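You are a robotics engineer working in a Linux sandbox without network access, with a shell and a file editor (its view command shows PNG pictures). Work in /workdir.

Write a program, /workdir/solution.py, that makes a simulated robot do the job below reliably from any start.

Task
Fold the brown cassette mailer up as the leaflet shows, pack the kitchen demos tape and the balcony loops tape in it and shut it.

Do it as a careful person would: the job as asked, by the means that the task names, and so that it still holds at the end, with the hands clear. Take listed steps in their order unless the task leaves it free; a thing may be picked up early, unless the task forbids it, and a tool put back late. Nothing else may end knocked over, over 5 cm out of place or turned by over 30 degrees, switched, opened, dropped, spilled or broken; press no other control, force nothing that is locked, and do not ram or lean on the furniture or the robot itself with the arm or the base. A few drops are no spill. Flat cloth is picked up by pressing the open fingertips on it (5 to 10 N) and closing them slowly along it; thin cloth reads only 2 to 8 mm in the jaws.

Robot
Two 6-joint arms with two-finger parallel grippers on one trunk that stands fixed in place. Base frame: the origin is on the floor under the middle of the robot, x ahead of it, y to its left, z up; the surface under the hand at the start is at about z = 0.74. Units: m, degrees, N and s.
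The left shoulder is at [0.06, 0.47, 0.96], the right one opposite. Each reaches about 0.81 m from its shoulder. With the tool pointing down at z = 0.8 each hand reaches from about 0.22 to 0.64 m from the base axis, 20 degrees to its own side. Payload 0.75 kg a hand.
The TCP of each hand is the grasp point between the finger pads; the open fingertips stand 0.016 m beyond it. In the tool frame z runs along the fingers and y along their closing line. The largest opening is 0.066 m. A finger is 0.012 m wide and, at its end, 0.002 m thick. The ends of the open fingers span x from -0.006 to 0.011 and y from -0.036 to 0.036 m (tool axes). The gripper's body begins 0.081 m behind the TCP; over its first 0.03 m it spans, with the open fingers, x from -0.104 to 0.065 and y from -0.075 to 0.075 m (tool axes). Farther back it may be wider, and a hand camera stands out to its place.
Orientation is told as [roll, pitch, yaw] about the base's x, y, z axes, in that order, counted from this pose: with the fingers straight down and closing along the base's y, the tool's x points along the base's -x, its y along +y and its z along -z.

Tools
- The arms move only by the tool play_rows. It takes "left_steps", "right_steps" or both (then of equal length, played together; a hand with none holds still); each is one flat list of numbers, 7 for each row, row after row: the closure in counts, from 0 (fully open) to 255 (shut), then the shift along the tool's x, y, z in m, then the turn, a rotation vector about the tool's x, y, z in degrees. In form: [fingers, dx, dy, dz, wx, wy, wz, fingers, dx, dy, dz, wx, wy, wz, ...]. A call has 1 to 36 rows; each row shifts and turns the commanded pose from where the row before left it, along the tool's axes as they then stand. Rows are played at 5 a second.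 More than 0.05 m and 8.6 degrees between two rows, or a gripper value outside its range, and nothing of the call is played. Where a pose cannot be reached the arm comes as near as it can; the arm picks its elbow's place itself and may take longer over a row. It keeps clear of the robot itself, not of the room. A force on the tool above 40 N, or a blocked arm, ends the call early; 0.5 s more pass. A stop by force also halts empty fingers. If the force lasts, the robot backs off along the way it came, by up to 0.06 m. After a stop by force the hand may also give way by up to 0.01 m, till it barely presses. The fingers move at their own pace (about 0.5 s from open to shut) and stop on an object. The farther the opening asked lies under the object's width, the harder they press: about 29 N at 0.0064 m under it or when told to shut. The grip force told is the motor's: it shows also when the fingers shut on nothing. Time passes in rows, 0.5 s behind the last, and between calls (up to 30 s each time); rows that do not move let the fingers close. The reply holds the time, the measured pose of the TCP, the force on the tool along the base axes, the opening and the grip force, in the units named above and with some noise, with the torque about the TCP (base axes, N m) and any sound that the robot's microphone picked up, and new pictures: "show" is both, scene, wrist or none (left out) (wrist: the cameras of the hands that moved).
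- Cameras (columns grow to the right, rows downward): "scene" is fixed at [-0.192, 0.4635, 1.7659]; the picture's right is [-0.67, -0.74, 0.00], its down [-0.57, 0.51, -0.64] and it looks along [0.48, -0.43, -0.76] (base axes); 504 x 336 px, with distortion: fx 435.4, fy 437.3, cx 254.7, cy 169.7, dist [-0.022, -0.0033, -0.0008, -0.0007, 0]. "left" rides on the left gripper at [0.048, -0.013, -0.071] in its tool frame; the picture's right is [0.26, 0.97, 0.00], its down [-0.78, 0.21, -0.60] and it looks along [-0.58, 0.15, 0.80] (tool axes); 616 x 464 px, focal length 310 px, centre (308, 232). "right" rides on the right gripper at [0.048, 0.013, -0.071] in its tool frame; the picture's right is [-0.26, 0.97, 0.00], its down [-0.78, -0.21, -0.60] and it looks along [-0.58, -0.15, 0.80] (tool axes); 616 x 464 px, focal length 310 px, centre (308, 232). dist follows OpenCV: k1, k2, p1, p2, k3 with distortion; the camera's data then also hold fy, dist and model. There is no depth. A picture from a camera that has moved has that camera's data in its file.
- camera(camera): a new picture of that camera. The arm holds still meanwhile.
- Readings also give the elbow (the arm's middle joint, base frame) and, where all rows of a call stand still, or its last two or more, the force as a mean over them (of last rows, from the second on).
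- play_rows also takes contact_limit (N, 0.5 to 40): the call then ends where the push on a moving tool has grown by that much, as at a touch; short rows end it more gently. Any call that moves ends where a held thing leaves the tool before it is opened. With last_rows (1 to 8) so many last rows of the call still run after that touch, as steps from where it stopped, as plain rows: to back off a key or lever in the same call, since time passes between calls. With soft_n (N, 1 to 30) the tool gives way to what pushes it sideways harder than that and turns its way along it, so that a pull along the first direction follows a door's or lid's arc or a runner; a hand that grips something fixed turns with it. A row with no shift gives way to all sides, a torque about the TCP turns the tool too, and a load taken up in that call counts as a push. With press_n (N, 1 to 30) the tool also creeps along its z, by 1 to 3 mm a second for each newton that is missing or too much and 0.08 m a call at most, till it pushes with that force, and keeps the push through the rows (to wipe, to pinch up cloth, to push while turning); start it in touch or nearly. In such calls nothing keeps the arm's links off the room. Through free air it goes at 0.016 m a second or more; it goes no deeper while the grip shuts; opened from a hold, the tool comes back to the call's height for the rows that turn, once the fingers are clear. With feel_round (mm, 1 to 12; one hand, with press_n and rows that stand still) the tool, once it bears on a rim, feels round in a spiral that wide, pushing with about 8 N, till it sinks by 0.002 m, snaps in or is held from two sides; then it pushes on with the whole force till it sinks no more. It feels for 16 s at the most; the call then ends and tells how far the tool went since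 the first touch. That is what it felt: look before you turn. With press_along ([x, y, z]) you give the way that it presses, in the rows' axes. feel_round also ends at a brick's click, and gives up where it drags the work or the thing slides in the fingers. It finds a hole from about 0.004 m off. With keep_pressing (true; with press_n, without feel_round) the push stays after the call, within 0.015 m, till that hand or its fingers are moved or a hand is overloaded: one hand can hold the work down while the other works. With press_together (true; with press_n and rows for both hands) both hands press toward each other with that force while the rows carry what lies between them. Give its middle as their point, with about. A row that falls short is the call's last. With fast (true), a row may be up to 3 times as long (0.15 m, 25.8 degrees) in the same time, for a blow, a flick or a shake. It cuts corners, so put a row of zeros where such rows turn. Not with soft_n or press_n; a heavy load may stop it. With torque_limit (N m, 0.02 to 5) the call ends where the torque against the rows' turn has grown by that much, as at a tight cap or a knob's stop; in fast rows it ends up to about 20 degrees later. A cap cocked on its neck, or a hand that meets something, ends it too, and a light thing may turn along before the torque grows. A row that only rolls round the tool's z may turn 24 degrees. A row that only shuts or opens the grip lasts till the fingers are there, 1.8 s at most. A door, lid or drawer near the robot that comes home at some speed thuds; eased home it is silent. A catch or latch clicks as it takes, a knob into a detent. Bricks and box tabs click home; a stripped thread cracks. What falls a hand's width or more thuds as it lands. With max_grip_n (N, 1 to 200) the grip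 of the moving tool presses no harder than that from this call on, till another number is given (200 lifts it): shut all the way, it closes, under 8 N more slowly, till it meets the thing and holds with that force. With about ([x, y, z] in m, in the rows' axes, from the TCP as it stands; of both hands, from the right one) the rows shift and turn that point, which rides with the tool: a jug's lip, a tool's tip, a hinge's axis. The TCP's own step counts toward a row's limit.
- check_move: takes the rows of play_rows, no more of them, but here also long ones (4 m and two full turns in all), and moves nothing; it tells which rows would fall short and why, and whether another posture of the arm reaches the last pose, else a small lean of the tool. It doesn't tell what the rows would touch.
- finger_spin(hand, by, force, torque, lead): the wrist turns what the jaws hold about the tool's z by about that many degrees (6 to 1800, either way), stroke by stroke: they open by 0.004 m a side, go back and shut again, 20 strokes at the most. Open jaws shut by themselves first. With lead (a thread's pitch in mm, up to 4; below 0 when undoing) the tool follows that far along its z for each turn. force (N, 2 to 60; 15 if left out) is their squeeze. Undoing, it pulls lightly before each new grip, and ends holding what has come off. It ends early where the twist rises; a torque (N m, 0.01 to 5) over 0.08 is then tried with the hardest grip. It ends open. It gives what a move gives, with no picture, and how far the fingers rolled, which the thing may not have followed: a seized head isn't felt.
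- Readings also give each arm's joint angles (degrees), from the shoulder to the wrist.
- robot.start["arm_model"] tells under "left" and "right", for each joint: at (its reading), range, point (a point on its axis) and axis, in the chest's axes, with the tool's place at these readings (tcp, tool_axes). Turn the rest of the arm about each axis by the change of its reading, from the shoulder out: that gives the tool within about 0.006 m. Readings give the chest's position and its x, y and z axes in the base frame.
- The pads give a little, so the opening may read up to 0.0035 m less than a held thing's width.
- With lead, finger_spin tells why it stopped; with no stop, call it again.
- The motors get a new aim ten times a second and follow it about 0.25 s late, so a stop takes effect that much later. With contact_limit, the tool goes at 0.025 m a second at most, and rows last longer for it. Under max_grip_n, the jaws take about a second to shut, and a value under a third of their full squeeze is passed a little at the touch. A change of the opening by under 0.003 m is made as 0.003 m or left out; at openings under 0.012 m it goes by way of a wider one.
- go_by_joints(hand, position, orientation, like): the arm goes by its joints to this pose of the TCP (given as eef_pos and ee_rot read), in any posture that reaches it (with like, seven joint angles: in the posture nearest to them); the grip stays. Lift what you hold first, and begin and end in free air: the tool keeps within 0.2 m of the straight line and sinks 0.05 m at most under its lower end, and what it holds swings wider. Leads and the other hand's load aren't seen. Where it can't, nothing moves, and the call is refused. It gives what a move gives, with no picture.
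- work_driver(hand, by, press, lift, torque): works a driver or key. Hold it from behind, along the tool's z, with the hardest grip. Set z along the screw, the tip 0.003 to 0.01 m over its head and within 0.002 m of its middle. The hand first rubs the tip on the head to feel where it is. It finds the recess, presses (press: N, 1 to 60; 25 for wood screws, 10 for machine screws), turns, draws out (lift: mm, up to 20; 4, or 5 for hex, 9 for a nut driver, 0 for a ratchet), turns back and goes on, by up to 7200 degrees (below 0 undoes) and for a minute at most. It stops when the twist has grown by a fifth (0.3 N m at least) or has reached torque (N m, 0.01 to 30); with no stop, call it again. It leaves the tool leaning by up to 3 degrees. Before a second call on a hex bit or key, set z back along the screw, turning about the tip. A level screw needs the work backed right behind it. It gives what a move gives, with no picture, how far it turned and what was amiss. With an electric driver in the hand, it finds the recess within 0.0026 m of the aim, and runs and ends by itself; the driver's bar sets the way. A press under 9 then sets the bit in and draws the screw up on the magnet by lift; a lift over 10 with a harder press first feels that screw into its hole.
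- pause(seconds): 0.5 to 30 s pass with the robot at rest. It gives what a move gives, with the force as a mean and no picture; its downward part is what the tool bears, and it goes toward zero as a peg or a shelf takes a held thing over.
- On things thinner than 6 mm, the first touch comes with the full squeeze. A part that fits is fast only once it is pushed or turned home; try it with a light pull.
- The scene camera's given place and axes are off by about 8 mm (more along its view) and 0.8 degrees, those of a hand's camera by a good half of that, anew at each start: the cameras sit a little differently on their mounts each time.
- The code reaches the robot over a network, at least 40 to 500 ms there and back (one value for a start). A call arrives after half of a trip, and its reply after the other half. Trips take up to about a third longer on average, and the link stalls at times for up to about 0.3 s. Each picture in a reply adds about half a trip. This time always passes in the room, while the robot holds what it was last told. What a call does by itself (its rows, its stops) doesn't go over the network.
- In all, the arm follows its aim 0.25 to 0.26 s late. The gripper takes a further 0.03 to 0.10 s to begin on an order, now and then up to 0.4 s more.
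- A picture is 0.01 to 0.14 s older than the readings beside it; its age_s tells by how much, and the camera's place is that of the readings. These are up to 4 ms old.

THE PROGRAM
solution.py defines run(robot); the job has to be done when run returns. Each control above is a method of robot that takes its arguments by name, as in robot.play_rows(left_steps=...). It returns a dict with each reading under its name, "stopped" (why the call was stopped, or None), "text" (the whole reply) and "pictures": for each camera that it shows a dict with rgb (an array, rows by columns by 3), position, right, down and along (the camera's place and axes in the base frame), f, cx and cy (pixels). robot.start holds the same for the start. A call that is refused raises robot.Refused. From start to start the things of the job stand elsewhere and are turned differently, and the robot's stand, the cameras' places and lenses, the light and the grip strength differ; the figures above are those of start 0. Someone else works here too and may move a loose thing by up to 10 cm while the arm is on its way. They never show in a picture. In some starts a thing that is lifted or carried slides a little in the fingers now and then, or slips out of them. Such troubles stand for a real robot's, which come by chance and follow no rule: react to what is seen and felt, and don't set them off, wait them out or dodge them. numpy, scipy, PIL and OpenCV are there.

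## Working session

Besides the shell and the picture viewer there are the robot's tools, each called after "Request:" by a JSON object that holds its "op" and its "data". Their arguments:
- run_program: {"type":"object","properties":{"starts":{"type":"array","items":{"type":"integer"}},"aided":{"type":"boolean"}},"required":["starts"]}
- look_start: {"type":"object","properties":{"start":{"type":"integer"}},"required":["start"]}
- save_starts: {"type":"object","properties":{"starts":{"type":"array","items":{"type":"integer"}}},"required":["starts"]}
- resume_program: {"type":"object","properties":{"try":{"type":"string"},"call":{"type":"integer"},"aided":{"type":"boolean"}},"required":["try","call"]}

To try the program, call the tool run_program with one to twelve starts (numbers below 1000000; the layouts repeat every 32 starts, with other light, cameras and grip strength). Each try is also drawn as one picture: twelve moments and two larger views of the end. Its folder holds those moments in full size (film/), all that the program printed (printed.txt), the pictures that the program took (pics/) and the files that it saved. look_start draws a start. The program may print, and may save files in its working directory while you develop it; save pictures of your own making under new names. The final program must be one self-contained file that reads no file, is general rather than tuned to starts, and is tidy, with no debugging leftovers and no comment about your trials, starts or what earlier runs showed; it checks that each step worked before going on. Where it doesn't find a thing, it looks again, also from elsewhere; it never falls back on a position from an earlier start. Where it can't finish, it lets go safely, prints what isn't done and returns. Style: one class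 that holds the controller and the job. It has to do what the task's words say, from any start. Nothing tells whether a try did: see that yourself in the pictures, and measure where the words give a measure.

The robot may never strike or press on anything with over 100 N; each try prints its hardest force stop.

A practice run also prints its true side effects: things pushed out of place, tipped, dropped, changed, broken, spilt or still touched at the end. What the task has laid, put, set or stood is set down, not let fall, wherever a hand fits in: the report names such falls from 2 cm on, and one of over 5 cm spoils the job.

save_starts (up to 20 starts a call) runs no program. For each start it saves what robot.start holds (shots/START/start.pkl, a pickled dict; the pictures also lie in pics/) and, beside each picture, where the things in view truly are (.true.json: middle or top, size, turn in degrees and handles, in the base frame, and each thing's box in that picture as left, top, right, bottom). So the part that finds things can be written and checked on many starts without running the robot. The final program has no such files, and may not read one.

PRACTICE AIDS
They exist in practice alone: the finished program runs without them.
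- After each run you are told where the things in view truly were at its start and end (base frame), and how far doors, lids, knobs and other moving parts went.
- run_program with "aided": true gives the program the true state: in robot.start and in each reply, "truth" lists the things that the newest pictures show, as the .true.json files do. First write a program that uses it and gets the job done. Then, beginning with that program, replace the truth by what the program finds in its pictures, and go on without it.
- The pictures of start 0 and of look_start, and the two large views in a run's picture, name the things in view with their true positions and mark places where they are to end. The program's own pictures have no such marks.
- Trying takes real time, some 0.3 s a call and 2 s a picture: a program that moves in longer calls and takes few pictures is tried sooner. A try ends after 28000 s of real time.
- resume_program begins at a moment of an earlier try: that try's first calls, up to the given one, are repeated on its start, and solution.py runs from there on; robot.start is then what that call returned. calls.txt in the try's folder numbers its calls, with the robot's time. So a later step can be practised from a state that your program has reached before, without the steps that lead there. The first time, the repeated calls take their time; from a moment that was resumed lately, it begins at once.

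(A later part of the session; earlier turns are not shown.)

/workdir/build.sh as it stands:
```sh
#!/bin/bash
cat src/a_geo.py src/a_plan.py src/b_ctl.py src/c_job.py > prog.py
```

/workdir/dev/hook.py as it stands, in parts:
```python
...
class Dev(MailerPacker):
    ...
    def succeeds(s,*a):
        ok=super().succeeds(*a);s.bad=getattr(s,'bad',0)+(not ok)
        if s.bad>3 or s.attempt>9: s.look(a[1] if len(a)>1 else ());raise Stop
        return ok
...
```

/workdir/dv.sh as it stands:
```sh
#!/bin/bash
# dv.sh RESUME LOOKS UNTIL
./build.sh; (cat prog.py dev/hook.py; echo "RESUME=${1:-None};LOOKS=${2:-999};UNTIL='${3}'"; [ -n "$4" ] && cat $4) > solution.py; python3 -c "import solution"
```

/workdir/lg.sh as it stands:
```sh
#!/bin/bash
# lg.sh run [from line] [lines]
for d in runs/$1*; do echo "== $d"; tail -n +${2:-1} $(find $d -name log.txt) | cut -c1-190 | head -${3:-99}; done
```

Request:
{"op": "resume_program", "data": {"try": "096_start69", "call": 398, "aided": true}}

```text
start 69: the program ran to its end; ended at 1512 s after 150 calls; force stops 0; side effects: none; picture: runs/105_start69/film.png
truly, at the start (base frame, m): brown cassette mailer middle [0.268, 0.118, 0.742], turned -62.0 degrees; kitchen demos tape middle [0.394, -0.117, 0.785], turned -97.0 degrees; brown cassette mailer inside top [0.271, 0.12, 0.743], turned -62.0 degrees; balcony loops tape middle [0.384, -0.197, 0.784], turned -97.0 degrees; brown cassette mailer back wall middle [0.34, 0.157, 0.742], turned to -0.1 degrees (shut 90.0, open 0.0); tape stand middle [0.389, -0.157, 0.754], turned -97.0 degrees; brown cassette mailer left back ear middle [0.29, 0.247, 0.742], turned to -0.0 degrees (shut 90.0, open 0.0); brown cassette mailer lid middle [0.41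, 0.194, 0.742], turned to 0.0 degrees (shut 90.0, open 0.0); brown cassette mailer left outer wall middle [0.214, 0.217, 0.742], turned to -0.0 degrees (shut 90.0, open 0.0); brown cassette mailer right inner wall middle [0.351, -0.038, 0.742], turned to -0.1 degrees (shut 90.0, open 0.0); brown cassette mailer left lid wing middle [0.366, 0.277, 0.742], turned to -0.0 degrees (shut 90.0, open 0.0); brown cassette mailer right back ear middle [0.387, 0.065, 0.742], turned to -0.0 degrees (shut 90.0, open 0.0); brown cassette mailer right wall top middle [0.336, -0.01, 0.742], turned to -0.1 degrees (shut 90.0, open 0.0); brown cassette mailer left wall top middle [0.199, 0.246, 0.742], turned to 0.0 degrees (shut 90.0, open 0.0); brown cassette mailer front wall middle [0.196, 0.08, 0.742], turned to 0.0 degrees (shut 90.0, open 0.0); brown cassette mailer right outer wall middle [0.321, 0.019, 0.742], turned to 0.1 degrees (shut 90.0, open 0.0)
truly, at the end (base frame, m): brown cassette mailer middle [0.368, 0.113, 0.741], turned -101.0 degrees; kitchen demos tape middle [0.383, 0.108, 0.768], turned 155.0 degrees; brown cassette mailer inside top [0.372, 0.112, 0.743], turned -101.0 degrees; balcony loops tape middle [0.381, 0.11, 0.751], turned -24.0 degrees; brown cassette mailer tuck flap middle [0.422, 0.102, 0.927], turned to -0.0 degrees (shut 90.0, open 0.0); brown cassette mailer right lid wing middle [0.403, 0.011, 0.851], turned to -1.0 degrees (shut 90.0, open 0.0); brown cassette mailer left lid wing middle [0.439, 0.193, 0.851], turned to -0.8 degrees (shut 90.0, open 0.0); brown cassette mailer left wall top middle [0.383, 0.191, 0.8], turned to 86.0 degrees (shut 90.0, open 0.0); brown cassette mailer right wall top middle [0.352, 0.034, 0.8], turned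 to 90.1 degrees (shut 90.0, open 0.0); brown cassette mailer lid middle [0.421, 0.102, 0.85], turned to -0.6 degrees (shut 90.0, open 0.0); brown cassette mailer left front ear middle [0.354, 0.197, 0.769], turned to 89.4 degrees (shut 90.0, open 0.0); brown cassette mailer left outer wall middle [0.384, 0.195, 0.771], turned to 89.5 degrees (shut 90.0, open 0.0); brown cassette mailer left inner wall middle [0.383, 0.188, 0.772], turned to 93.2 degrees (shut 90.0, open 0.0); brown cassette mailer right outer wall middle [0.351, 0.031, 0.771], turned to 89.5 degrees (shut 90.0, open 0.0); brown cassette mailer right inner wall middle [0.353, 0.038, 0.771], turned to 89.2 degrees (shut 90.0, open 0.0); brown cassette mailer right front ear middle [0.323, 0.04, 0.769], turned to 89.4 degrees (shut 90.0, open 0.0)
truly, parts that move: brown cassette mailer back wall turns from 90 (shut) to 0 (open) degrees: -0.1 at the start, -0.1 to 89.4 on the way, 89.4 at the end; brown cassette mailer left back ear turns from 90 (shut) to 0 (open) degrees: -0 at the start, -0 to 89.4 on the way, 89.4 at the end; brown cassette mailer lid turns from 90 (shut) to 0 (open) degrees: 0 at the start, -0.9 to 0 on the way, -0.6 at the end; brown cassette mailer left outer wall turns from 90 (shut) to 0 (open) degrees: -0 at the start, -0 to 89.8 on the way, 89.5 at the end; brown cassette mailer right inner wall turns from 90 (shut) to 0 (open) degrees: -0.1 at the start, -0.1 to 89.2 on the way, 89.2 at the end; brown cassette mailer left lid wing turns from 90 (shut) to 0 (open) degrees: -0 at the start, -0.8 to -0 on the way, -0.8 at the end; brown cassette mailer right back ear turns from 90 (shut) to 0 (open) degrees: -0 at the start, -0 to 89.4 on the way, 89.4 at the end; brown cassette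 mailer right wall top turns from 90 (shut) to 0 (open) degrees: -0.1 at the start, -0.1 to 90.1 on the way, 90.1 at the end
0 setbacks; Done: both tapes are packed and the mailer is shut.
```

```bash
cd /workdir; ./lg.sh 105_start69 19 60
```

```text
== runs/105_start69
496 tip_tape w63.3 g1 tip [334.    4.3 750.3] F [-0.  1. 13.] [0.335, -0.003, 0.748] 76.0 90 [0.389, -0.158, 0.753]
497 tip_tape w62.6 g7 tip [334.3   4.4 750.4] F [-1. -2. 14.] [0.335, -0.002, 0.748] 76.0 90 [0.389, -0.158, 0.753]
498 tip_tape w62.0 g5 tip [330.9 -10.7 769.7] F [ 5.  7. 10.] [0.332, -0.015, 0.766] 81.0 124 [0.389, -0.158, 0.753]
499 tip_tape w56.7 g7 tip [326.9 -32.5 781.3] F [-0.  2. 12.] [0.329, -0.034, 0.775] 81.0 157 [0.389, -0.158, 0.753]
500 tip_tape w28.8 g4 tip [325.9 -39.3 796. ] F [5. 4. 5.] [0.327, -0.042, 0.776] 81.0 168 [0.389, -0.158, 0.753]
501 tip_tape w36.3 g4 tip [323.  -51.9 793.2] F [1. 1. 7.] [0.326, -0.048, 0.775] 81.0 178 [0.389, -0.158, 0.753]
502 tip_tape w35.1 g0 tip [323.  -69.6 881.4] F [ 4.  3. -4.] [0.326, -0.049, 0.775] 81.0 180 [0.389, -0.158, 0.753]
534 t1484 box 368,114,-11 e[-0.5  0.6  0.1] q0.96 c0 li=-1/-1
  lies [32.  51.5] 0 [-77. -65.] [13.5 -1.4 11. ]
  centre [17. -2.] (array([15.9, -3. , 28. ]), np.float64(172.0), 90) [ 1. -2.]
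  held up -0.3548 t1512 box 367,114,-11 e[-1.1  0.7  0.2] q0.94 c0 li=-2/-1
Done: both tapes are packed and the mailer is shut.
```

```bash
cd /workdir; sed -i 's/if s.bad>3 or s.attempt>9/if s.bad>5/' dev/hook.py; python3 dev/mock2.py 22 7 8 2>&1 | cut -c1-160 | tail -8; ./dv.sh None 99 ""
```

```text
 centre_tape:1374 pack_tape:1389 11 rows: r rail-lid -3@0
STAGE 8 second tape packed 836
 lay_tape:1334 pack_tape:1397 3 rows: r finger-bal -9@0
 lay_tape:1345 pack_tape:1397 6 rows: r finger-bal -5@0
 lay_tape:1355 pack_tape:1397 9 rows: r rail-lid -5@7, r rail-flap -3@7
 lay_tape:1357 pack_tape:1397 6 rows: r rail-lid -4@0, r rail-flap -2@0
 centre_tape:1371 pack_tape:1389 11 rows: r rail-lid -3@8
time 901.6
```

Request:
{"op": "run_program", "data": {"starts": [104,113,116,117,118,119,120,121,122,124,125,128], "aided": false}}

```text
start 104: the program ran to its end; ended at 1660 s after 527 calls; force stops 0; side effects: none; picture: runs/106_start104/film.png
truly, at the start (base frame, m): brown cassette mailer middle [0.314, 0.056, 0.741], turned -91.0 degrees; kitchen demos tape middle [0.448, -0.232, 0.784], turned -106.0 degrees; brown cassette mailer inside top [0.318, 0.055, 0.743], turned -91.0 degrees; balcony loops tape middle [0.426, -0.309, 0.784], turned -106.0 degrees; brown cassette mailer back wall middle [0.395, 0.054, 0.741], turned to -0.0 degrees (shut 90.0, open 0.0); tape stand middle [0.437, -0.27, 0.753], turned -106.0 degrees; brown cassette mailer right back ear middle [0.391, -0.049, 0.741], turned to 0.0 degrees (shut 90.0, open 0.0); brown cassette mailer right outer wall middle [0.311, -0.057, 0.741], turned to -0.0 degrees (shut 90.0, open 0.0); brown cassette mailer left back ear middle [0.396, 0.156, 0.741], turned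 to 0.0 degrees (shut 90.0, open 0.0); brown cassette mailer lid middle [0.475, 0.052, 0.741], turned to -0.0 degrees (shut 90.0, open 0.0); brown cassette mailer front wall middle [0.232, 0.057, 0.741], turned to 0.0 degrees (shut 90.0, open 0.0); brown cassette mailer left outer wall middle [0.316, 0.168, 0.741], turned to -0.0 degrees (shut 90.0, open 0.0); brown cassette mailer right wall top middle [0.31, -0.089, 0.741], turned to 0.0 degrees (shut 90.0, open 0.0); brown cassette mailer right lid wing middle [0.473, -0.041, 0.741], turned to 0.0 degrees (shut 90.0, open 0.0); brown cassette mailer left lid wing middle [0.478, 0.145, 0.741], turned to 0.0 degrees (shut 90.0, open 0.0); brown cassette mailer right front ear middle [0.231, -0.045, 0.741], turned to -0.0 degrees (shut 90.0, open 0.0)
truly, at the end (base frame, m): brown cassette mailer left wall top middle [0.377, 0.19, 0.799], turned to 91.3 degrees (shut 90.0, open 0.0); brown cassette mailer right wall top middle [0.35, 0.032, 0.8], turned to 78.2 degrees (shut 90.0, open 0.0); brown cassette mailer left lid wing middle [0.376, 0.18, 0.776], turned to 95.1 degrees (shut 90.0, open 0.0); brown cassette mailer right lid wing middle [0.352, 0.042, 0.776], turned to 96.2 degrees (shut 90.0, open 0.0); brown cassette mailer left outer wall middle [0.377, 0.193, 0.771], turned to 89.5 degrees (shut 90.0, open 0.0); brown cassette mailer right outer wall middle [0.349, 0.029, 0.771], turned to 89.6 degrees (shut 90.0, open 0.0); brown cassette mailer right inner wall middle [0.35, 0.036, 0.772], turned to 101.0 degrees (shut 90.0, open 0.0); brown cassette mailer left inner wall middle [0.376, 0.186, 0.771], turned to 88.0 degrees (shut 90.0, open 0.0); brown cassette mailer lid middle [0.364, 0.111, 0.797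], turned to 91.5 degrees (shut 90.0, open 0.0); brown cassette mailer front wall middle [0.311, 0.12, 0.77], turned to 89.3 degrees (shut 90.0, open 0.0); brown cassette mailer tuck flap middle [0.314, 0.119, 0.769], turned to 88.1 degrees (shut 90.0, open 0.0); brown cassette mailer back wall middle [0.414, 0.102, 0.771], turned to 91.1 degrees (shut 90.0, open 0.0); tape stand middle [0.436, -0.274, 0.753], turned -106.0 degrees
truly, parts that move: brown cassette mailer back wall turns from 90 (shut) to 0 (open) degrees: -0 at the start, -0.1 to 132.7 on the way, 91.1 at the end; brown cassette mailer right back ear turns from 90 (shut) to 0 (open) degrees: 0 at the start, -0.8 to 134 on the way, 89.5 at the end; brown cassette mailer right outer wall turns from 90 (shut) to 0 (open) degrees: -0 at the start, -2 to 90.5 on the way, 89.6 at the end; brown cassette mailer left back ear turns from 90 (shut) to 0 (open) degrees: 0 at the start, -22 to 144.6 on the way, 89.5 at the end; brown cassette mailer lid turns from 90 (shut) to 0 (open) degrees: -0 at the start, -4 to 91.5 on the way, 91.5 at the end; brown cassette mailer front wall turns from 90 (shut) to 0 (open) degrees: 0 at the start, 0 to 143.6 on the way, 89.3 at the end; brown cassette mailer left outer wall turns from 90 (shut) to 0 (open) degrees: -0 at the start, -0 to 90.3 on the way, 89.5 at the end; brown cassette mailer right wall top turns from 90 (shut) to 0 (open) degrees: 0 at the start, 0 to 80.6 on the way, 78.2 at the end
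0 setbacks; Done: both tapes are packed and the mailer is shut.

start 113: the program ran to its end; ended at 1643 s after 665 calls; force stops 0; side effects: none; picture: runs/106_start113/film.png
truly, at the start (base frame, m): brown cassette mailer middle [0.285, 0.139, 0.741], turned -70.0 degrees; kitchen demos tape middle [0.367, -0.111, 0.784], turned -73.0 degrees; brown cassette mailer inside top [0.289, 0.14, 0.743], turned -70.0 degrees; balcony loops tape middle [0.391, -0.188, 0.784], turned -73.0 degrees; tape stand middle [0.379, -0.15, 0.753], turned -73.0 degrees; brown cassette mailer right inner wall middle [0.344, -0.027, 0.741], turned to 0.0 degrees (shut 90.0, open 0.0); brown cassette mailer right wall top middle [0.334, 0.003, 0.741], turned to 0.0 degrees (shut 90.0, open 0.0); brown cassette mailer right outer wall middle [0.323, 0.033, 0.741], turned to -0.0 degrees (shut 90.0, open 0.0); brown cassette mailer right front ear middle [0.244, 0.015, 0.741], turned to -0.0 degrees (shut 90.0, open 0.0); brown cassette mailer right back ear middle [0.395, 0.069, 0.741], turned to 0.0 degrees (shut 90.0, open 0.0); brown cassette mailer back wall middle [0.362, 0.166, 0.741], turned to -0.0 degrees (shut 90.0, open 0.0); brown cassette mailer left back ear middle [0.326, 0.263, 0.741], turned to 0.0 degrees (shut 90.0, open 0.0); brown cassette mailer left outer wall middle [0.247, 0.245, 0.741], turned to -0.0 degrees (shut 90.0, open 0.0); brown cassette mailer front wall middle [0.208, 0.112, 0.741], turned to 0.0 degrees (shut 90.0, open 0.0); brown cassette mailer lid middle [0.437, 0.193, 0.741], turned to -0.0 degrees (shut 90.0, open 0.0); brown cassette mailer left wall top middle [0.236, 0.275, 0.741], turned to 0.0 degrees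 (shut 90.0, open 0.0)
truly, at the end (base frame, m): brown cassette mailer middle [0.312, 0.114, 0.741], turned -107.0 degrees; kitchen demos tape middle [0.367, -0.111, 0.784], turned -73.0 degrees; brown cassette mailer inside top [0.316, 0.112, 0.743], turned -107.0 degrees; balcony loops tape middle [0.391, -0.188, 0.784], turned -73.0 degrees; brown cassette mailer tuck flap middle [0.421, 0.08, 0.916], turned to -0.0 degrees (shut 90.0, open 0.0); brown cassette mailer right lid wing middle [0.37, -0.002, 0.844], turned to -1.4 degrees (shut 90.0, open 0.0); brown cassette mailer right inner wall middle [0.283, 0.019, 0.814], turned to 77.4 degrees (shut 90.0, open 0.0); brown cassette mailer lid middle [0.397, 0.088, 0.844], turned to 0.2 degrees (shut 90.0, open 0.0); brown cassette mailer left lid wing middle [0.424, 0.177, 0.845], turned to 0.4 degrees (shut 90.0, open 0.0); brown cassette mailer right wall top middle [0.277, 0.0, 0.792], turned to 4.7 degrees (shut 90.0, open 0.0); brown cassette mailer right back ear middle [0.326, 0.021, 0.775], turned to 79.2 degrees (shut 90.0, open 0.0); brown cassette mailer left front ear middle [0.305, 0.202, 0.771], turned to 82.0 degrees (shut 90.0, open 0.0); brown cassette mailer right outer wall middle [0.282, 0.018, 0.765], turned to 54.9 degrees (shut 90.0, open 0.0); brown cassette mailer right front ear middle [0.258, 0.048, 0.771], turned to 92.5 degrees (shut 90.0, open 0.0); brown cassette mailer left back ear middle [0.378, 0.187, 0.775], turned to 66.0 degrees (shut 90.0, open 0.0); brown cassette mailer left inner wall middle [0.363, 0.282, 0.751], turned to 0.2 degrees (shut 90.0, open 0.0)
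truly, parts that move: brown cassette mailer right inner wall turns from 90 (shut) to 0 (open) degrees: 0 at the start, 0 to 131.1 on the way, 77.4 at the end; brown cassette mailer right wall top turns from 90 (shut) to 0 (open) degrees: 0 at the start, -24.8 to 74.2 on the way, 4.7 at the end; brown cassette mailer right outer wall turns from 90 (shut) to 0 (open) degrees: -0 at the start, -0 to 97.4 on the way, 54.9 at the end; brown cassette mailer right front ear turns from 90 (shut) to 0 (open) degrees: -0 at the start, -22.9 to 165.6 on the way, 92.5 at the end; brown cassette mailer right back ear turns from 90 (shut) to 0 (open) degrees: 0 at the start, 0 to 133.3 on the way, 79.2 at the end; brown cassette mailer back wall turns from 90 (shut) to 0 (open) degrees: -0 at the start, -0.2 to 132.4 on the way, 70.4 at the end; brown cassette mailer left back ear turns from 90 (shut) to 0 (open) degrees: 0 at the start, -21.7 to 137.5 on the way, 66 at the end; brown cassette mailer left outer wall turns from 90 (shut) to 0 (open) degrees: -0 at the start, -0 to 23.8 on the way, 5.7 at the end
6 setbacks; stopped by hook

start 116: the program ran to its end; ended at 2055 s after 831 calls; force stops 0; side effects: none; picture: runs/106_start116/film.png
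truly, at the start (base frame, m): brown cassette mailer middle [0.36, -0.019, 0.741], turned -93.0 degrees; kitchen demos tape middle [0.441, -0.266, 0.784], turned -83.0 degrees; brown cassette mailer inside top [0.364, -0.019, 0.743], turned -93.0 degrees; balcony loops tape middle [0.451, -0.345, 0.784], turned -83.0 degrees; brown cassette mailer left outer wall middle [0.366, 0.093, 0.741], turned to -0.0 degrees (shut 90.0, open 0.0); brown cassette mailer left front ear middle [0.285, 0.088, 0.741], turned to -0.0 degrees (shut 90.0, open 0.0); brown cassette mailer front wall middle [0.279, -0.015, 0.741], turned to 0.0 degrees (shut 90.0, open 0.0); brown cassette mailer left wall top middle [0.367, 0.126, 0.741], turned to 0.0 degrees (shut 90.0, open 0.0); brown cassette mailer left back ear middle [0.445, 0.08, 0.741], turned to 0.0 degrees (shut 90.0, open 0.0); brown cassette mailer back wall middle [0.442, -0.023, 0.741], turned to -0.0 degrees (shut 90.0, open 0.0); brown cassette mailer left inner wall middle [0.369, 0.158, 0.741], turned to 0.0 degrees (shut 90.0, open 0.0); brown cassette mailer right outer wall middle [0.355, -0.131, 0.741], turned to -0.0 degrees (shut 90.0, open 0.0); brown cassette mailer right front ear middle [0.276, -0.118, 0.741], turned to -0.0 degrees (shut 90.0, open 0.0); brown cassette mailer left lid wing middle [0.526, 0.067, 0.741], turned to 0.0 degrees (shut 90.0, open 0.0); brown cassette mailer lid middle [0.522, -0.026, 0.741], turned to -0.0 degrees (shut 90.0, open 0.0); brown cassette mailer right back ear middle [0.436, -0.125, 0.741], turned to 0.0 degrees (shut 90.0, open 0.0)
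truly, at the end (base frame, m): brown cassette mailer middle [0.319, 0.105, 0.741], turned -109.0 degrees; kitchen demos tape middle [0.441, -0.266, 0.784], turned -83.0 degrees; brown cassette mailer inside top [0.323, 0.104, 0.743], turned -109.0 degrees; balcony loops tape middle [0.451, -0.345, 0.784], turned -83.0 degrees; brown cassette mailer right lid wing middle [0.383, -0.015, 0.84], turned to 6.1 degrees (shut 90.0, open 0.0); brown cassette mailer tuck flap middle [0.452, 0.059, 0.903], turned to -0.0 degrees (shut 90.0, open 0.0); brown cassette mailer right inner wall middle [0.289, 0.018, 0.801], turned to 75.2 degrees (shut 90.0, open 0.0); brown cassette mailer right wall top middle [0.28, -0.008, 0.791], turned to 38.4 degrees (shut 90.0, open 0.0); brown cassette mailer lid middle [0.415, 0.072, 0.838], turned to -8.1 degrees (shut 90.0, open 0.0); brown cassette mailer right back ear middle [0.332, 0.012, 0.776], turned to 79.5 degrees (shut 90.0, open 0.0); brown cassette mailer left lid wing middle [0.445, 0.16, 0.839], turned to 1.4 degrees (shut 90.0, open 0.0); brown cassette mailer left front ear middle [0.312, 0.196, 0.773], turned to 79.7 degrees (shut 90.0, open 0.0); brown cassette mailer right outer wall middle [0.286, 0.009, 0.764], turned to 51.6 degrees (shut 90.0, open 0.0); brown cassette mailer right front ear middle [0.259, 0.039, 0.773], turned to 85.5 degrees (shut 90.0, open 0.0); brown cassette mailer left inner wall middle [0.376, 0.271, 0.755], turned to 0.6 degrees (shut 90.0, open 0.0); brown cassette mailer left back ear middle [0.39, 0.176, 0.775], turned to 62.0 degrees (shut 90.0, open 0.0)
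truly, parts that move: brown cassette mailer left outer wall turns from 90 (shut) to 0 (open) degrees: -0 at the start, -0 to 24.9 on the way, 7.6 at the end; brown cassette mailer left front ear turns from 90 (shut) to 0 (open) degrees: -0 at the start, -29.2 to 148.3 on the way, 79.7 at the end; brown cassette mailer front wall turns from 90 (shut) to 0 (open) degrees: 0 at the start, 0 to 143.3 on the way, 79.1 at the end; brown cassette mailer left wall top turns from 90 (shut) to 0 (open) degrees: 0 at the start, 0 to 4.3 on the way, 0.7 at the end; brown cassette mailer left back ear turns from 90 (shut) to 0 (open) degrees: 0 at the start, -22.2 to 133.8 on the way, 62 at the end; brown cassette mailer back wall turns from 90 (shut) to 0 (open) degrees: -0 at the start, -0.1 to 132.8 on the way, 66.8 at the end; brown cassette mailer left inner wall turns from 90 (shut) to 0 (open) degrees: 0 at the start, 0 to 2.9 on the way, 0.6 at the end; brown cassette mailer right outer wall turns from 90 (shut) to 0 (open) degrees: -0 at the start, -0 to 90.5 on the way, 51.6 at the end
6 setbacks; stopped by hook

start 117: the program ran to its end; ended at 1391 s after 522 calls; force stops 0; side effects: none; picture: runs/106_start117/film.png
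truly, at the start (base frame, m): brown cassette mailer middle [0.314, 0.203, 0.741], turned -70.0 degrees; kitchen demos tape middle [0.35, -0.066, 0.784], turned -93.0 degrees; brown cassette mailer inside top [0.318, 0.204, 0.743], turned -70.0 degrees; balcony loops tape middle [0.345, -0.146, 0.784], turned -93.0 degrees; brown cassette mailer left lid wing middle [0.435, 0.345, 0.741], turned to 0.0 degrees (shut 90.0, open 0.0); brown cassette mailer lid middle [0.466, 0.258, 0.741], turned to -0.0 degrees (shut 90.0, open 0.0); brown cassette mailer left back ear middle [0.354, 0.327, 0.741], turned to 0.0 degrees (shut 90.0, open 0.0); brown cassette mailer back wall middle [0.391, 0.231, 0.741], turned to -0.0 degrees (shut 90.0, open 0.0); brown cassette mailer tuck flap middle [0.538, 0.283, 0.741], turned to -0.0 degrees (shut 90.0, open 0.0); brown cassette mailer left outer wall middle [0.276, 0.309, 0.741], turned to -0.0 degrees (shut 90.0, open 0.0); brown cassette mailer right lid wing middle [0.498, 0.17, 0.741], turned to 0.0 degrees (shut 90.0, open 0.0); brown cassette mailer left wall top middle [0.265, 0.339, 0.741], turned to 0.0 degrees (shut 90.0, open 0.0); brown cassette mailer left inner wall middle [0.254, 0.369, 0.741], turned to 0.0 degrees (shut 90.0, open 0.0); brown cassette mailer right back ear middle [0.424, 0.133, 0.741], turned to 0.0 degrees (shut 90.0, open 0.0); tape stand middle [0.347, -0.106, 0.753], turned -93.0 degrees; brown cassette mailer right front ear middle [0.273, 0.079, 0.741], turned to -0.0 degrees (shut 90.0, open 0.0)
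truly, at the end (base frame, m): brown cassette mailer left wall top middle [0.373, 0.198, 0.8], turned to 86.9 degrees (shut 90.0, open 0.0); brown cassette mailer right wall top middle [0.346, 0.04, 0.799], turned to 91.7 degrees (shut 90.0, open 0.0); brown cassette mailer left lid wing middle [0.372, 0.188, 0.776], turned to 96.0 degrees (shut 90.0, open 0.0); brown cassette mailer left outer wall middle [0.373, 0.202, 0.771], turned to 89.5 degrees (shut 90.0, open 0.0); brown cassette mailer right lid wing middle [0.349, 0.051, 0.776], turned to 97.7 degrees (shut 90.0, open 0.0); brown cassette mailer left inner wall middle [0.372, 0.195, 0.771], turned to 92.4 degrees (shut 90.0, open 0.0); brown cassette mailer right outer wall middle [0.345, 0.037, 0.771], turned to 89.5 degrees (shut 90.0, open 0.0); brown cassette mailer right inner wall middle [0.347, 0.044, 0.771], turned to 87.6 degrees (shut 90.0, open 0.0); brown cassette mailer lid middle [0.36, 0.119, 0.797], turned to 91.5 degrees (shut 90.0, open 0.0); brown cassette mailer front wall middle [0.307, 0.128, 0.77], turned to 89.3 degrees (shut 90.0, open 0.0); brown cassette mailer tuck flap middle [0.31, 0.128, 0.769], turned to 88.1 degrees (shut 90.0, open 0.0); tape stand middle [0.347, -0.109, 0.753], turned -93.0 degrees; brown cassette mailer back wall middle [0.411, 0.111, 0.771], turned to 91.1 degrees (shut 90.0, open 0.0); blue synth plug middle [0.52, -0.255, 0.747], turned -90.0 degrees; mailer leaflet middle [0.738, 0.214, 0.873], turned -99.0 degrees; blue synth plug middle [0.52, -0.281, 0.747], turned -90.0 degrees
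truly, parts that move: brown cassette mailer left lid wing turns from 90 (shut) to 0 (open) degrees: 0 at the start, 0 to 164.2 on the way, 96 at the end; brown cassette mailer lid turns from 90 (shut) to 0 (open) degrees: -0 at the start, -4.2 to 91.5 on the way, 91.5 at the end; brown cassette mailer left back ear turns from 90 (shut) to 0 (open) degrees: 0 at the start, -21.4 to 139.6 on the way, 89.4 at the end; brown cassette mailer back wall turns from 90 (shut) to 0 (open) degrees: -0 at the start, -0.2 to 132.8 on the way, 91.1 at the end; brown cassette mailer tuck flap turns from 90 (shut) to 0 (open) degrees: -0 at the start, -0 to 130 on the way, 88.1 at the end; brown cassette mailer left outer wall turns from 90 (shut) to 0 (open) degrees: -0 at the start, -0 to 90 on the way, 89.5 at the end; brown cassette mailer right lid wing turns from 90 (shut) to 0 (open) degrees: 0 at the start, -2.6 to 163 on the way, 97.7 at the end; brown cassette mailer left wall top turns from 90 (shut) to 0 (open) degrees: 0 at the start, -0.1 to 98.9 on the way, 86.9 at the end
0 setbacks; Done: both tapes are packed and the mailer is shut.

start 118: the program ran to its end; ended at 2010 s after 818 calls; force stops 0; side effects: none; picture: runs/106_start118/film.png
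truly, at the start (base frame, m): brown cassette mailer middle [0.375, 0.14, 0.741], turned -84.0 degrees; kitchen demos tape middle [0.489, -0.126, 0.784], turned -89.0 degrees; brown cassette mailer inside top [0.379, 0.14, 0.743], turned -84.0 degrees; balcony loops tape middle [0.49, -0.206, 0.784], turned -89.0 degrees; tape stand middle [0.489, -0.166, 0.753], turned -89.0 degrees; brown cassette mailer right inner wall middle [0.394, -0.036, 0.741], turned to 0.0 degrees (shut 90.0, open 0.0); brown cassette mailer right wall top middle [0.391, -0.004, 0.741], turned to 0.0 degrees (shut 90.0, open 0.0); brown cassette mailer right outer wall middle [0.387, 0.028, 0.741], turned to -0.0 degrees (shut 90.0, open 0.0); brown cassette mailer right front ear middle [0.307, 0.029, 0.741], turned to -0.0 degrees (shut 90.0, open 0.0); brown cassette mailer right back ear middle [0.466, 0.046, 0.741], turned to 0.0 degrees (shut 90.0, open 0.0); brown cassette mailer front wall middle [0.295, 0.131, 0.741], turned to 0.0 degrees (shut 90.0, open 0.0); brown cassette mailer left front ear middle [0.285, 0.234, 0.741], turned to -0.0 degrees (shut 90.0, open 0.0); brown cassette mailer left outer wall middle [0.363, 0.252, 0.741], turned to -0.0 degrees (shut 90.0, open 0.0); brown cassette mailer back wall middle [0.456, 0.149, 0.741], turned to -0.0 degrees (shut 90.0, open 0.0); brown cassette mailer right lid wing middle [0.546, 0.065, 0.741], turned to 0.0 degrees (shut 90.0, open 0.0); brown cassette mailer left wall top middle [0.36, 0.284, 0.741], turned to 0.0 degrees (shut 90.0, open 0.0)
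truly, at the end (base frame, m): brown cassette mailer middle [0.312, 0.1, 0.741], turned -111.0 degrees; brown cassette mailer inside top [0.316, 0.099, 0.743], turned -111.0 degrees; balcony loops tape middle [0.49, -0.206, 0.784], turned -89.0 degrees; brown cassette mailer tuck flap middle [0.449, 0.048, 0.901], turned to -0.0 degrees (shut 90.0, open 0.0); brown cassette mailer right lid wing middle [0.376, -0.023, 0.838], turned to 5.0 degrees (shut 90.0, open 0.0); brown cassette mailer lid middle [0.41, 0.063, 0.837], turned to -7.6 degrees (shut 90.0, open 0.0); brown cassette mailer right inner wall middle [0.28, 0.015, 0.801], turned to 72.0 degrees (shut 90.0, open 0.0); brown cassette mailer right wall top middle [0.27, -0.011, 0.791], turned to 41.3 degrees (shut 90.0, open 0.0); brown cassette mailer right back ear middle [0.323, 0.006, 0.776], turned to 78.7 degrees (shut 90.0, open 0.0); brown cassette mailer left lid wing middle [0.444, 0.15, 0.837], turned to -0.3 degrees (shut 90.0, open 0.0); brown cassette mailer left front ear middle [0.306, 0.196, 0.775], turned to 73.1 degrees (shut 90.0, open 0.0); brown cassette mailer right outer wall middle [0.276, 0.006, 0.764], turned to 51.7 degrees (shut 90.0, open 0.0); brown cassette mailer right front ear middle [0.247, 0.038, 0.775], turned to 86.5 degrees (shut 90.0, open 0.0); brown cassette mailer back wall middle [0.373, 0.077, 0.768], turned to 64.7 degrees (shut 90.0, open 0.0); brown cassette mailer left back ear middle [0.387, 0.168, 0.775], turned to 63.2 degrees (shut 90.0, open 0.0); brown cassette mailer left inner wall middle [0.375, 0.265, 0.752], turned to 0.1 degrees (shut 90.0, open 0.0)
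truly, parts that move: brown cassette mailer right inner wall turns from 90 (shut) to 0 (open) degrees: 0 at the start, -0.2 to 121.3 on the way, 72 at the end; brown cassette mailer right wall top turns from 90 (shut) to 0 (open) degrees: 0 at the start, 0 to 79.9 on the way, 41.3 at the end; brown cassette mailer right outer wall turns from 90 (shut) to 0 (open) degrees: -0 at the start, -0 to 90.5 on the way, 51.7 at the end; brown cassette mailer right front ear turns from 90 (shut) to 0 (open) degrees: -0 at the start, -15 to 147.8 on the way, 86.5 at the end; brown cassette mailer right back ear turns from 90 (shut) to 0 (open) degrees: 0 at the start, 0 to 132.5 on the way, 78.7 at the end; brown cassette mailer front wall turns from 90 (shut) to 0 (open) degrees: 0 at the start, 0 to 143.3 on the way, 72 at the end; brown cassette mailer left front ear turns from 90 (shut) to 0 (open) degrees: -0 at the start, -29.4 to 140.8 on the way, 73.1 at the end; brown cassette mailer left outer wall turns from 90 (shut) to 0 (open) degrees: -0 at the start, -0 to 23.1 on the way, 6.6 at the end
6 setbacks; stopped by hook

start 119: the program ran to its end; ended at 1868 s after 793 calls; force stops 0; side effects: none; picture: runs/106_start119/film.png
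truly, at the start (base frame, m): brown cassette mailer middle [0.376, 0.086, 0.742], turned -119.0 degrees; kitchen demos tape middle [0.315, -0.143, 0.785], turned -67.0 degrees; brown cassette mailer inside top [0.38, 0.084, 0.743], turned -119.0 degrees; balcony loops tape middle [0.347, -0.216, 0.784], turned -67.0 degrees; brown cassette mailer front wall middle [0.305, 0.126, 0.742], turned to -0.0 degrees (shut 90.0, open 0.0); brown cassette mailer left front ear middle [0.357, 0.215, 0.742], turned to -0.0 degrees (shut 90.0, open 0.0); brown cassette mailer left outer wall middle [0.431, 0.184, 0.742], turned to -0.0 degrees (shut 90.0, open 0.0); brown cassette mailer right front ear middle [0.256, 0.035, 0.742], turned to -0.0 degrees (shut 90.0, open 0.0); brown cassette mailer left wall top middle [0.447, 0.212, 0.742], turned to 0.0 degrees (shut 90.0, open 0.0); brown cassette mailer right outer wall middle [0.321, -0.012, 0.742], turned to 0.0 degrees (shut 90.0, open 0.0); brown cassette mailer back wall middle [0.447, 0.046, 0.742], turned to 0.0 degrees (shut 90.0, open 0.0); tape stand middle [0.331, -0.179, 0.754], turned -67.0 degrees; brown cassette mailer left inner wall middle [0.463, 0.24, 0.742], turned to 0.0 degrees (shut 90.0, open 0.0); brown cassette mailer left back ear middle [0.496, 0.136, 0.742], turned to -0.0 degrees (shut 90.0, open 0.0); brown cassette mailer right wall top middle [0.305, -0.04, 0.742], turned to -0.1 degrees (shut 90.0, open 0.0); brown cassette mailer right inner wall middle [0.289, -0.068, 0.742], turned to -0.0 degrees (shut 90.0, open 0.0)
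truly, at the end (base frame, m): brown cassette mailer middle [0.301, 0.099, 0.741], turned -119.0 degrees; kitchen demos tape middle [0.315, -0.142, 0.784], turned -67.0 degrees; brown cassette mailer inside top [0.304, 0.097, 0.743], turned -119.0 degrees; balcony loops tape middle [0.346, -0.215, 0.784], turned -67.0 degrees; brown cassette mailer right lid wing middle [0.34, -0.03, 0.841], turned to 0.5 degrees (shut 90.0, open 0.0); brown cassette mailer tuck flap middle [0.414, 0.036, 0.91], turned to -0.0 degrees (shut 90.0, open 0.0); brown cassette mailer right inner wall middle [0.255, 0.017, 0.805], turned to 73.1 degrees (shut 90.0, open 0.0); brown cassette mailer right wall top middle [0.242, -0.005, 0.791], turned to 31.2 degrees (shut 90.0, open 0.0); brown cassette mailer lid middle [0.386, 0.051, 0.841], turned to -0.2 degrees (shut 90.0, open 0.0); brown cassette mailer right back ear middle [0.298, 0.006, 0.776], turned to 81.9 degrees (shut 90.0, open 0.0); brown cassette mailer left front ear middle [0.309, 0.19, 0.774], turned to 81.7 degrees (shut 90.0, open 0.0); brown cassette mailer right outer wall middle [0.251, 0.011, 0.764], turned to 51.7 degrees (shut 90.0, open 0.0); brown cassette mailer left lid wing middle [0.433, 0.132, 0.84], turned to -2.9 degrees (shut 90.0, open 0.0); brown cassette mailer right front ear middle [0.228, 0.047, 0.774], turned to 85.9 degrees (shut 90.0, open 0.0); brown cassette mailer left inner wall middle [0.387, 0.253, 0.753], turned to 0.6 degrees (shut 90.0, open 0.0); brown cassette mailer left back ear middle [0.385, 0.156, 0.775], turned to 60.9 degrees (shut 90.0, open 0.0)
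truly, parts that move: brown cassette mailer front wall turns from 90 (shut) to 0 (open) degrees: -0 at the start, -0.1 to 144.2 on the way, 74.8 at the end; brown cassette mailer left front ear turns from 90 (shut) to 0 (open) degrees: -0 at the start, -28.8 to 149.3 on the way, 81.7 at the end; brown cassette mailer left outer wall turns from 90 (shut) to 0 (open) degrees: -0 at the start, -0 to 24.7 on the way, 6.9 at the end; brown cassette mailer right front ear turns from 90 (shut) to 0 (open) degrees: -0 at the start, -21.8 to 144 on the way, 85.9 at the end; brown cassette mailer left wall top turns from 90 (shut) to 0 (open) degrees: 0 at the start, 0 to 5.4 on the way, 0.6 at the end; brown cassette mailer right outer wall turns from 90 (shut) to 0 (open) degrees: 0 at the start, 0 to 90.8 on the way, 51.7 at the end; brown cassette mailer back wall turns from 90 (shut) to 0 (open) degrees: 0 at the start, -0.2 to 132.8 on the way, 65.5 at the end; brown cassette mailer left inner wall turns from 90 (shut) to 0 (open) degrees: 0 at the start, 0 to 2.6 on the way, 0.6 at the end
6 setbacks; stopped by hook

start 120: the program ran to its end; ended at 2046 s after 872 calls; force stops 0; side effects: none; picture: runs/106_start120/film.png
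truly, at the start (base frame, m): brown cassette mailer middle [0.323, 0.172, 0.741], turned -101.0 degrees; kitchen demos tape middle [0.374, -0.11, 0.784], turned -74.0 degrees; brown cassette mailer inside top [0.327, 0.172, 0.743], turned -101.0 degrees; balcony loops tape middle [0.396, -0.187, 0.784], turned -74.0 degrees; brown cassette mailer right inner wall middle [0.291, -0.001, 0.741], turned to 0.0 degrees (shut 90.0, open 0.0); brown cassette mailer right wall top middle [0.296, 0.03, 0.741], turned to 0.0 degrees (shut 90.0, open 0.0); tape stand middle [0.385, -0.148, 0.753], turned -74.0 degrees; brown cassette mailer right outer wall middle [0.302, 0.062, 0.741], turned to -0.0 degrees (shut 90.0, open 0.0); brown cassette mailer right back ear middle [0.383, 0.056, 0.741], turned to 0.0 degrees (shut 90.0, open 0.0); brown cassette mailer right front ear middle [0.225, 0.086, 0.741], turned to -0.0 degrees (shut 90.0, open 0.0); brown cassette mailer right lid wing middle [0.465, 0.051, 0.741], turned to 0.0 degrees (shut 90.0, open 0.0); brown cassette mailer back wall middle [0.403, 0.157, 0.741], turned to -0.0 degrees (shut 90.0, open 0.0); brown cassette mailer front wall middle [0.243, 0.187, 0.741], turned to 0.0 degrees (shut 90.0, open 0.0); brown cassette mailer left outer wall middle [0.344, 0.283, 0.741], turned to -0.0 degrees (shut 90.0, open 0.0); brown cassette mailer left front ear middle [0.264, 0.288, 0.741], turned to -0.0 degrees (shut 90.0, open 0.0); brown cassette mailer left back ear middle [0.421, 0.259, 0.741], turned to 0.0 degrees (shut 90.0, open 0.0)
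truly, at the end (base frame, m): brown cassette mailer middle [0.325, 0.089, 0.741], turned -106.0 degrees; kitchen demos tape middle [0.374, -0.11, 0.784], turned -74.0 degrees; brown cassette mailer inside top [0.329, 0.088, 0.743], turned -106.0 degrees; balcony loops tape middle [0.396, -0.187, 0.784], turned -74.0 degrees; brown cassette mailer right lid wing middle [0.394, -0.027, 0.841], turned to 0.7 degrees (shut 90.0, open 0.0); brown cassette mailer tuck flap middle [0.45, 0.053, 0.91], turned to -0.0 degrees (shut 90.0, open 0.0); brown cassette mailer right inner wall middle [0.3, -0.002, 0.805], turned to 73.1 degrees (shut 90.0, open 0.0); brown cassette mailer right wall top middle [0.292, -0.026, 0.791], turned to 31.8 degrees (shut 90.0, open 0.0); brown cassette mailer left lid wing middle [0.445, 0.151, 0.841], turned to -1.4 degrees (shut 90.0, open 0.0); brown cassette mailer lid middle [0.419, 0.062, 0.841], turned to -0.2 degrees (shut 90.0, open 0.0); brown cassette mailer right back ear middle [0.344, -0.004, 0.776], turned to 80.5 degrees (shut 90.0, open 0.0); brown cassette mailer left front ear middle [0.312, 0.183, 0.774], turned to 72.1 degrees (shut 90.0, open 0.0); brown cassette mailer right outer wall middle [0.297, -0.009, 0.764], turned to 51.6 degrees (shut 90.0, open 0.0); brown cassette mailer right front ear middle [0.267, 0.021, 0.774], turned to 86.4 degrees (shut 90.0, open 0.0); brown cassette mailer left inner wall middle [0.373, 0.258, 0.754], turned to 0.5 degrees (shut 90.0, open 0.0); brown cassette mailer left back ear middle [0.394, 0.164, 0.775], turned to 61.7 degrees (shut 90.0, open 0.0)
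truly, parts that move: brown cassette mailer right inner wall turns from 90 (shut) to 0 (open) degrees: 0 at the start, -0.1 to 126.5 on the way, 73.1 at the end; brown cassette mailer right wall top turns from 90 (shut) to 0 (open) degrees: 0 at the start, -5.5 to 73.6 on the way, 31.8 at the end; brown cassette mailer right outer wall turns from 90 (shut) to 0 (open) degrees: -0 at the start, -0 to 90.5 on the way, 51.6 at the end; brown cassette mailer right back ear turns from 90 (shut) to 0 (open) degrees: 0 at the start, -0.8 to 135.5 on the way, 80.5 at the end; brown cassette mailer right front ear turns from 90 (shut) to 0 (open) degrees: -0 at the start, -23.3 to 144.9 on the way, 86.4 at the end; brown cassette mailer right lid wing turns from 90 (shut) to 0 (open) degrees: 0 at the start, -2.8 to 0.7 on the way, 0.7 at the end; brown cassette mailer back wall turns from 90 (shut) to 0 (open) degrees: -0 at the start, -0.1 to 132.2 on the way, 65.5 at the end; brown cassette mailer front wall turns from 90 (shut) to 0 (open) degrees: 0 at the start, 0 to 144.8 on the way, 75.5 at the end
6 setbacks; stopped by hook

start 121: the program ran to its end; ended at 1644 s after 555 calls; force stops 0; side effects: none; picture: runs/106_start121/film.png
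truly, at the start (base frame, m): brown cassette mailer middle [0.301, 0.194, 0.741], turned -106.0 degrees; kitchen demos tape middle [0.441, -0.092, 0.784], turned -95.0 degrees; brown cassette mailer inside top [0.305, 0.193, 0.743], turned -106.0 degrees; balcony loops tape middle [0.434, -0.172, 0.784], turned -95.0 degrees; brown cassette mailer left back ear middle [0.407, 0.271, 0.741], turned to 0.0 degrees (shut 90.0, open 0.0); brown cassette mailer right inner wall middle [0.253, 0.024, 0.741], turned to 0.0 degrees (shut 90.0, open 0.0); brown cassette mailer left wall top middle [0.341, 0.333, 0.741], turned to 0.0 degrees (shut 90.0, open 0.0); brown cassette mailer left outer wall middle [0.332, 0.302, 0.741], turned to -0.0 degrees (shut 90.0, open 0.0); brown cassette mailer left inner wall middle [0.35, 0.364, 0.741], turned to 0.0 degrees (shut 90.0, open 0.0); brown cassette mailer right wall top middle [0.262, 0.055, 0.741], turned to 0.0 degrees (shut 90.0, open 0.0); brown cassette mailer left lid wing middle [0.483, 0.24, 0.741], turned to 0.0 degrees (shut 90.0, open 0.0); brown cassette mailer right outer wall middle [0.271, 0.086, 0.741], turned to -0.0 degrees (shut 90.0, open 0.0); brown cassette mailer right back ear middle [0.35, 0.073, 0.741], turned to 0.0 degrees (shut 90.0, open 0.0); brown cassette mailer back wall middle [0.38, 0.172, 0.741], turned to -0.0 degrees (shut 90.0, open 0.0); brown cassette mailer left front ear middle [0.252, 0.315, 0.741], turned to -0.0 degrees (shut 90.0, open 0.0); tape stand middle [0.438, -0.132, 0.753], turned -95.0 degrees
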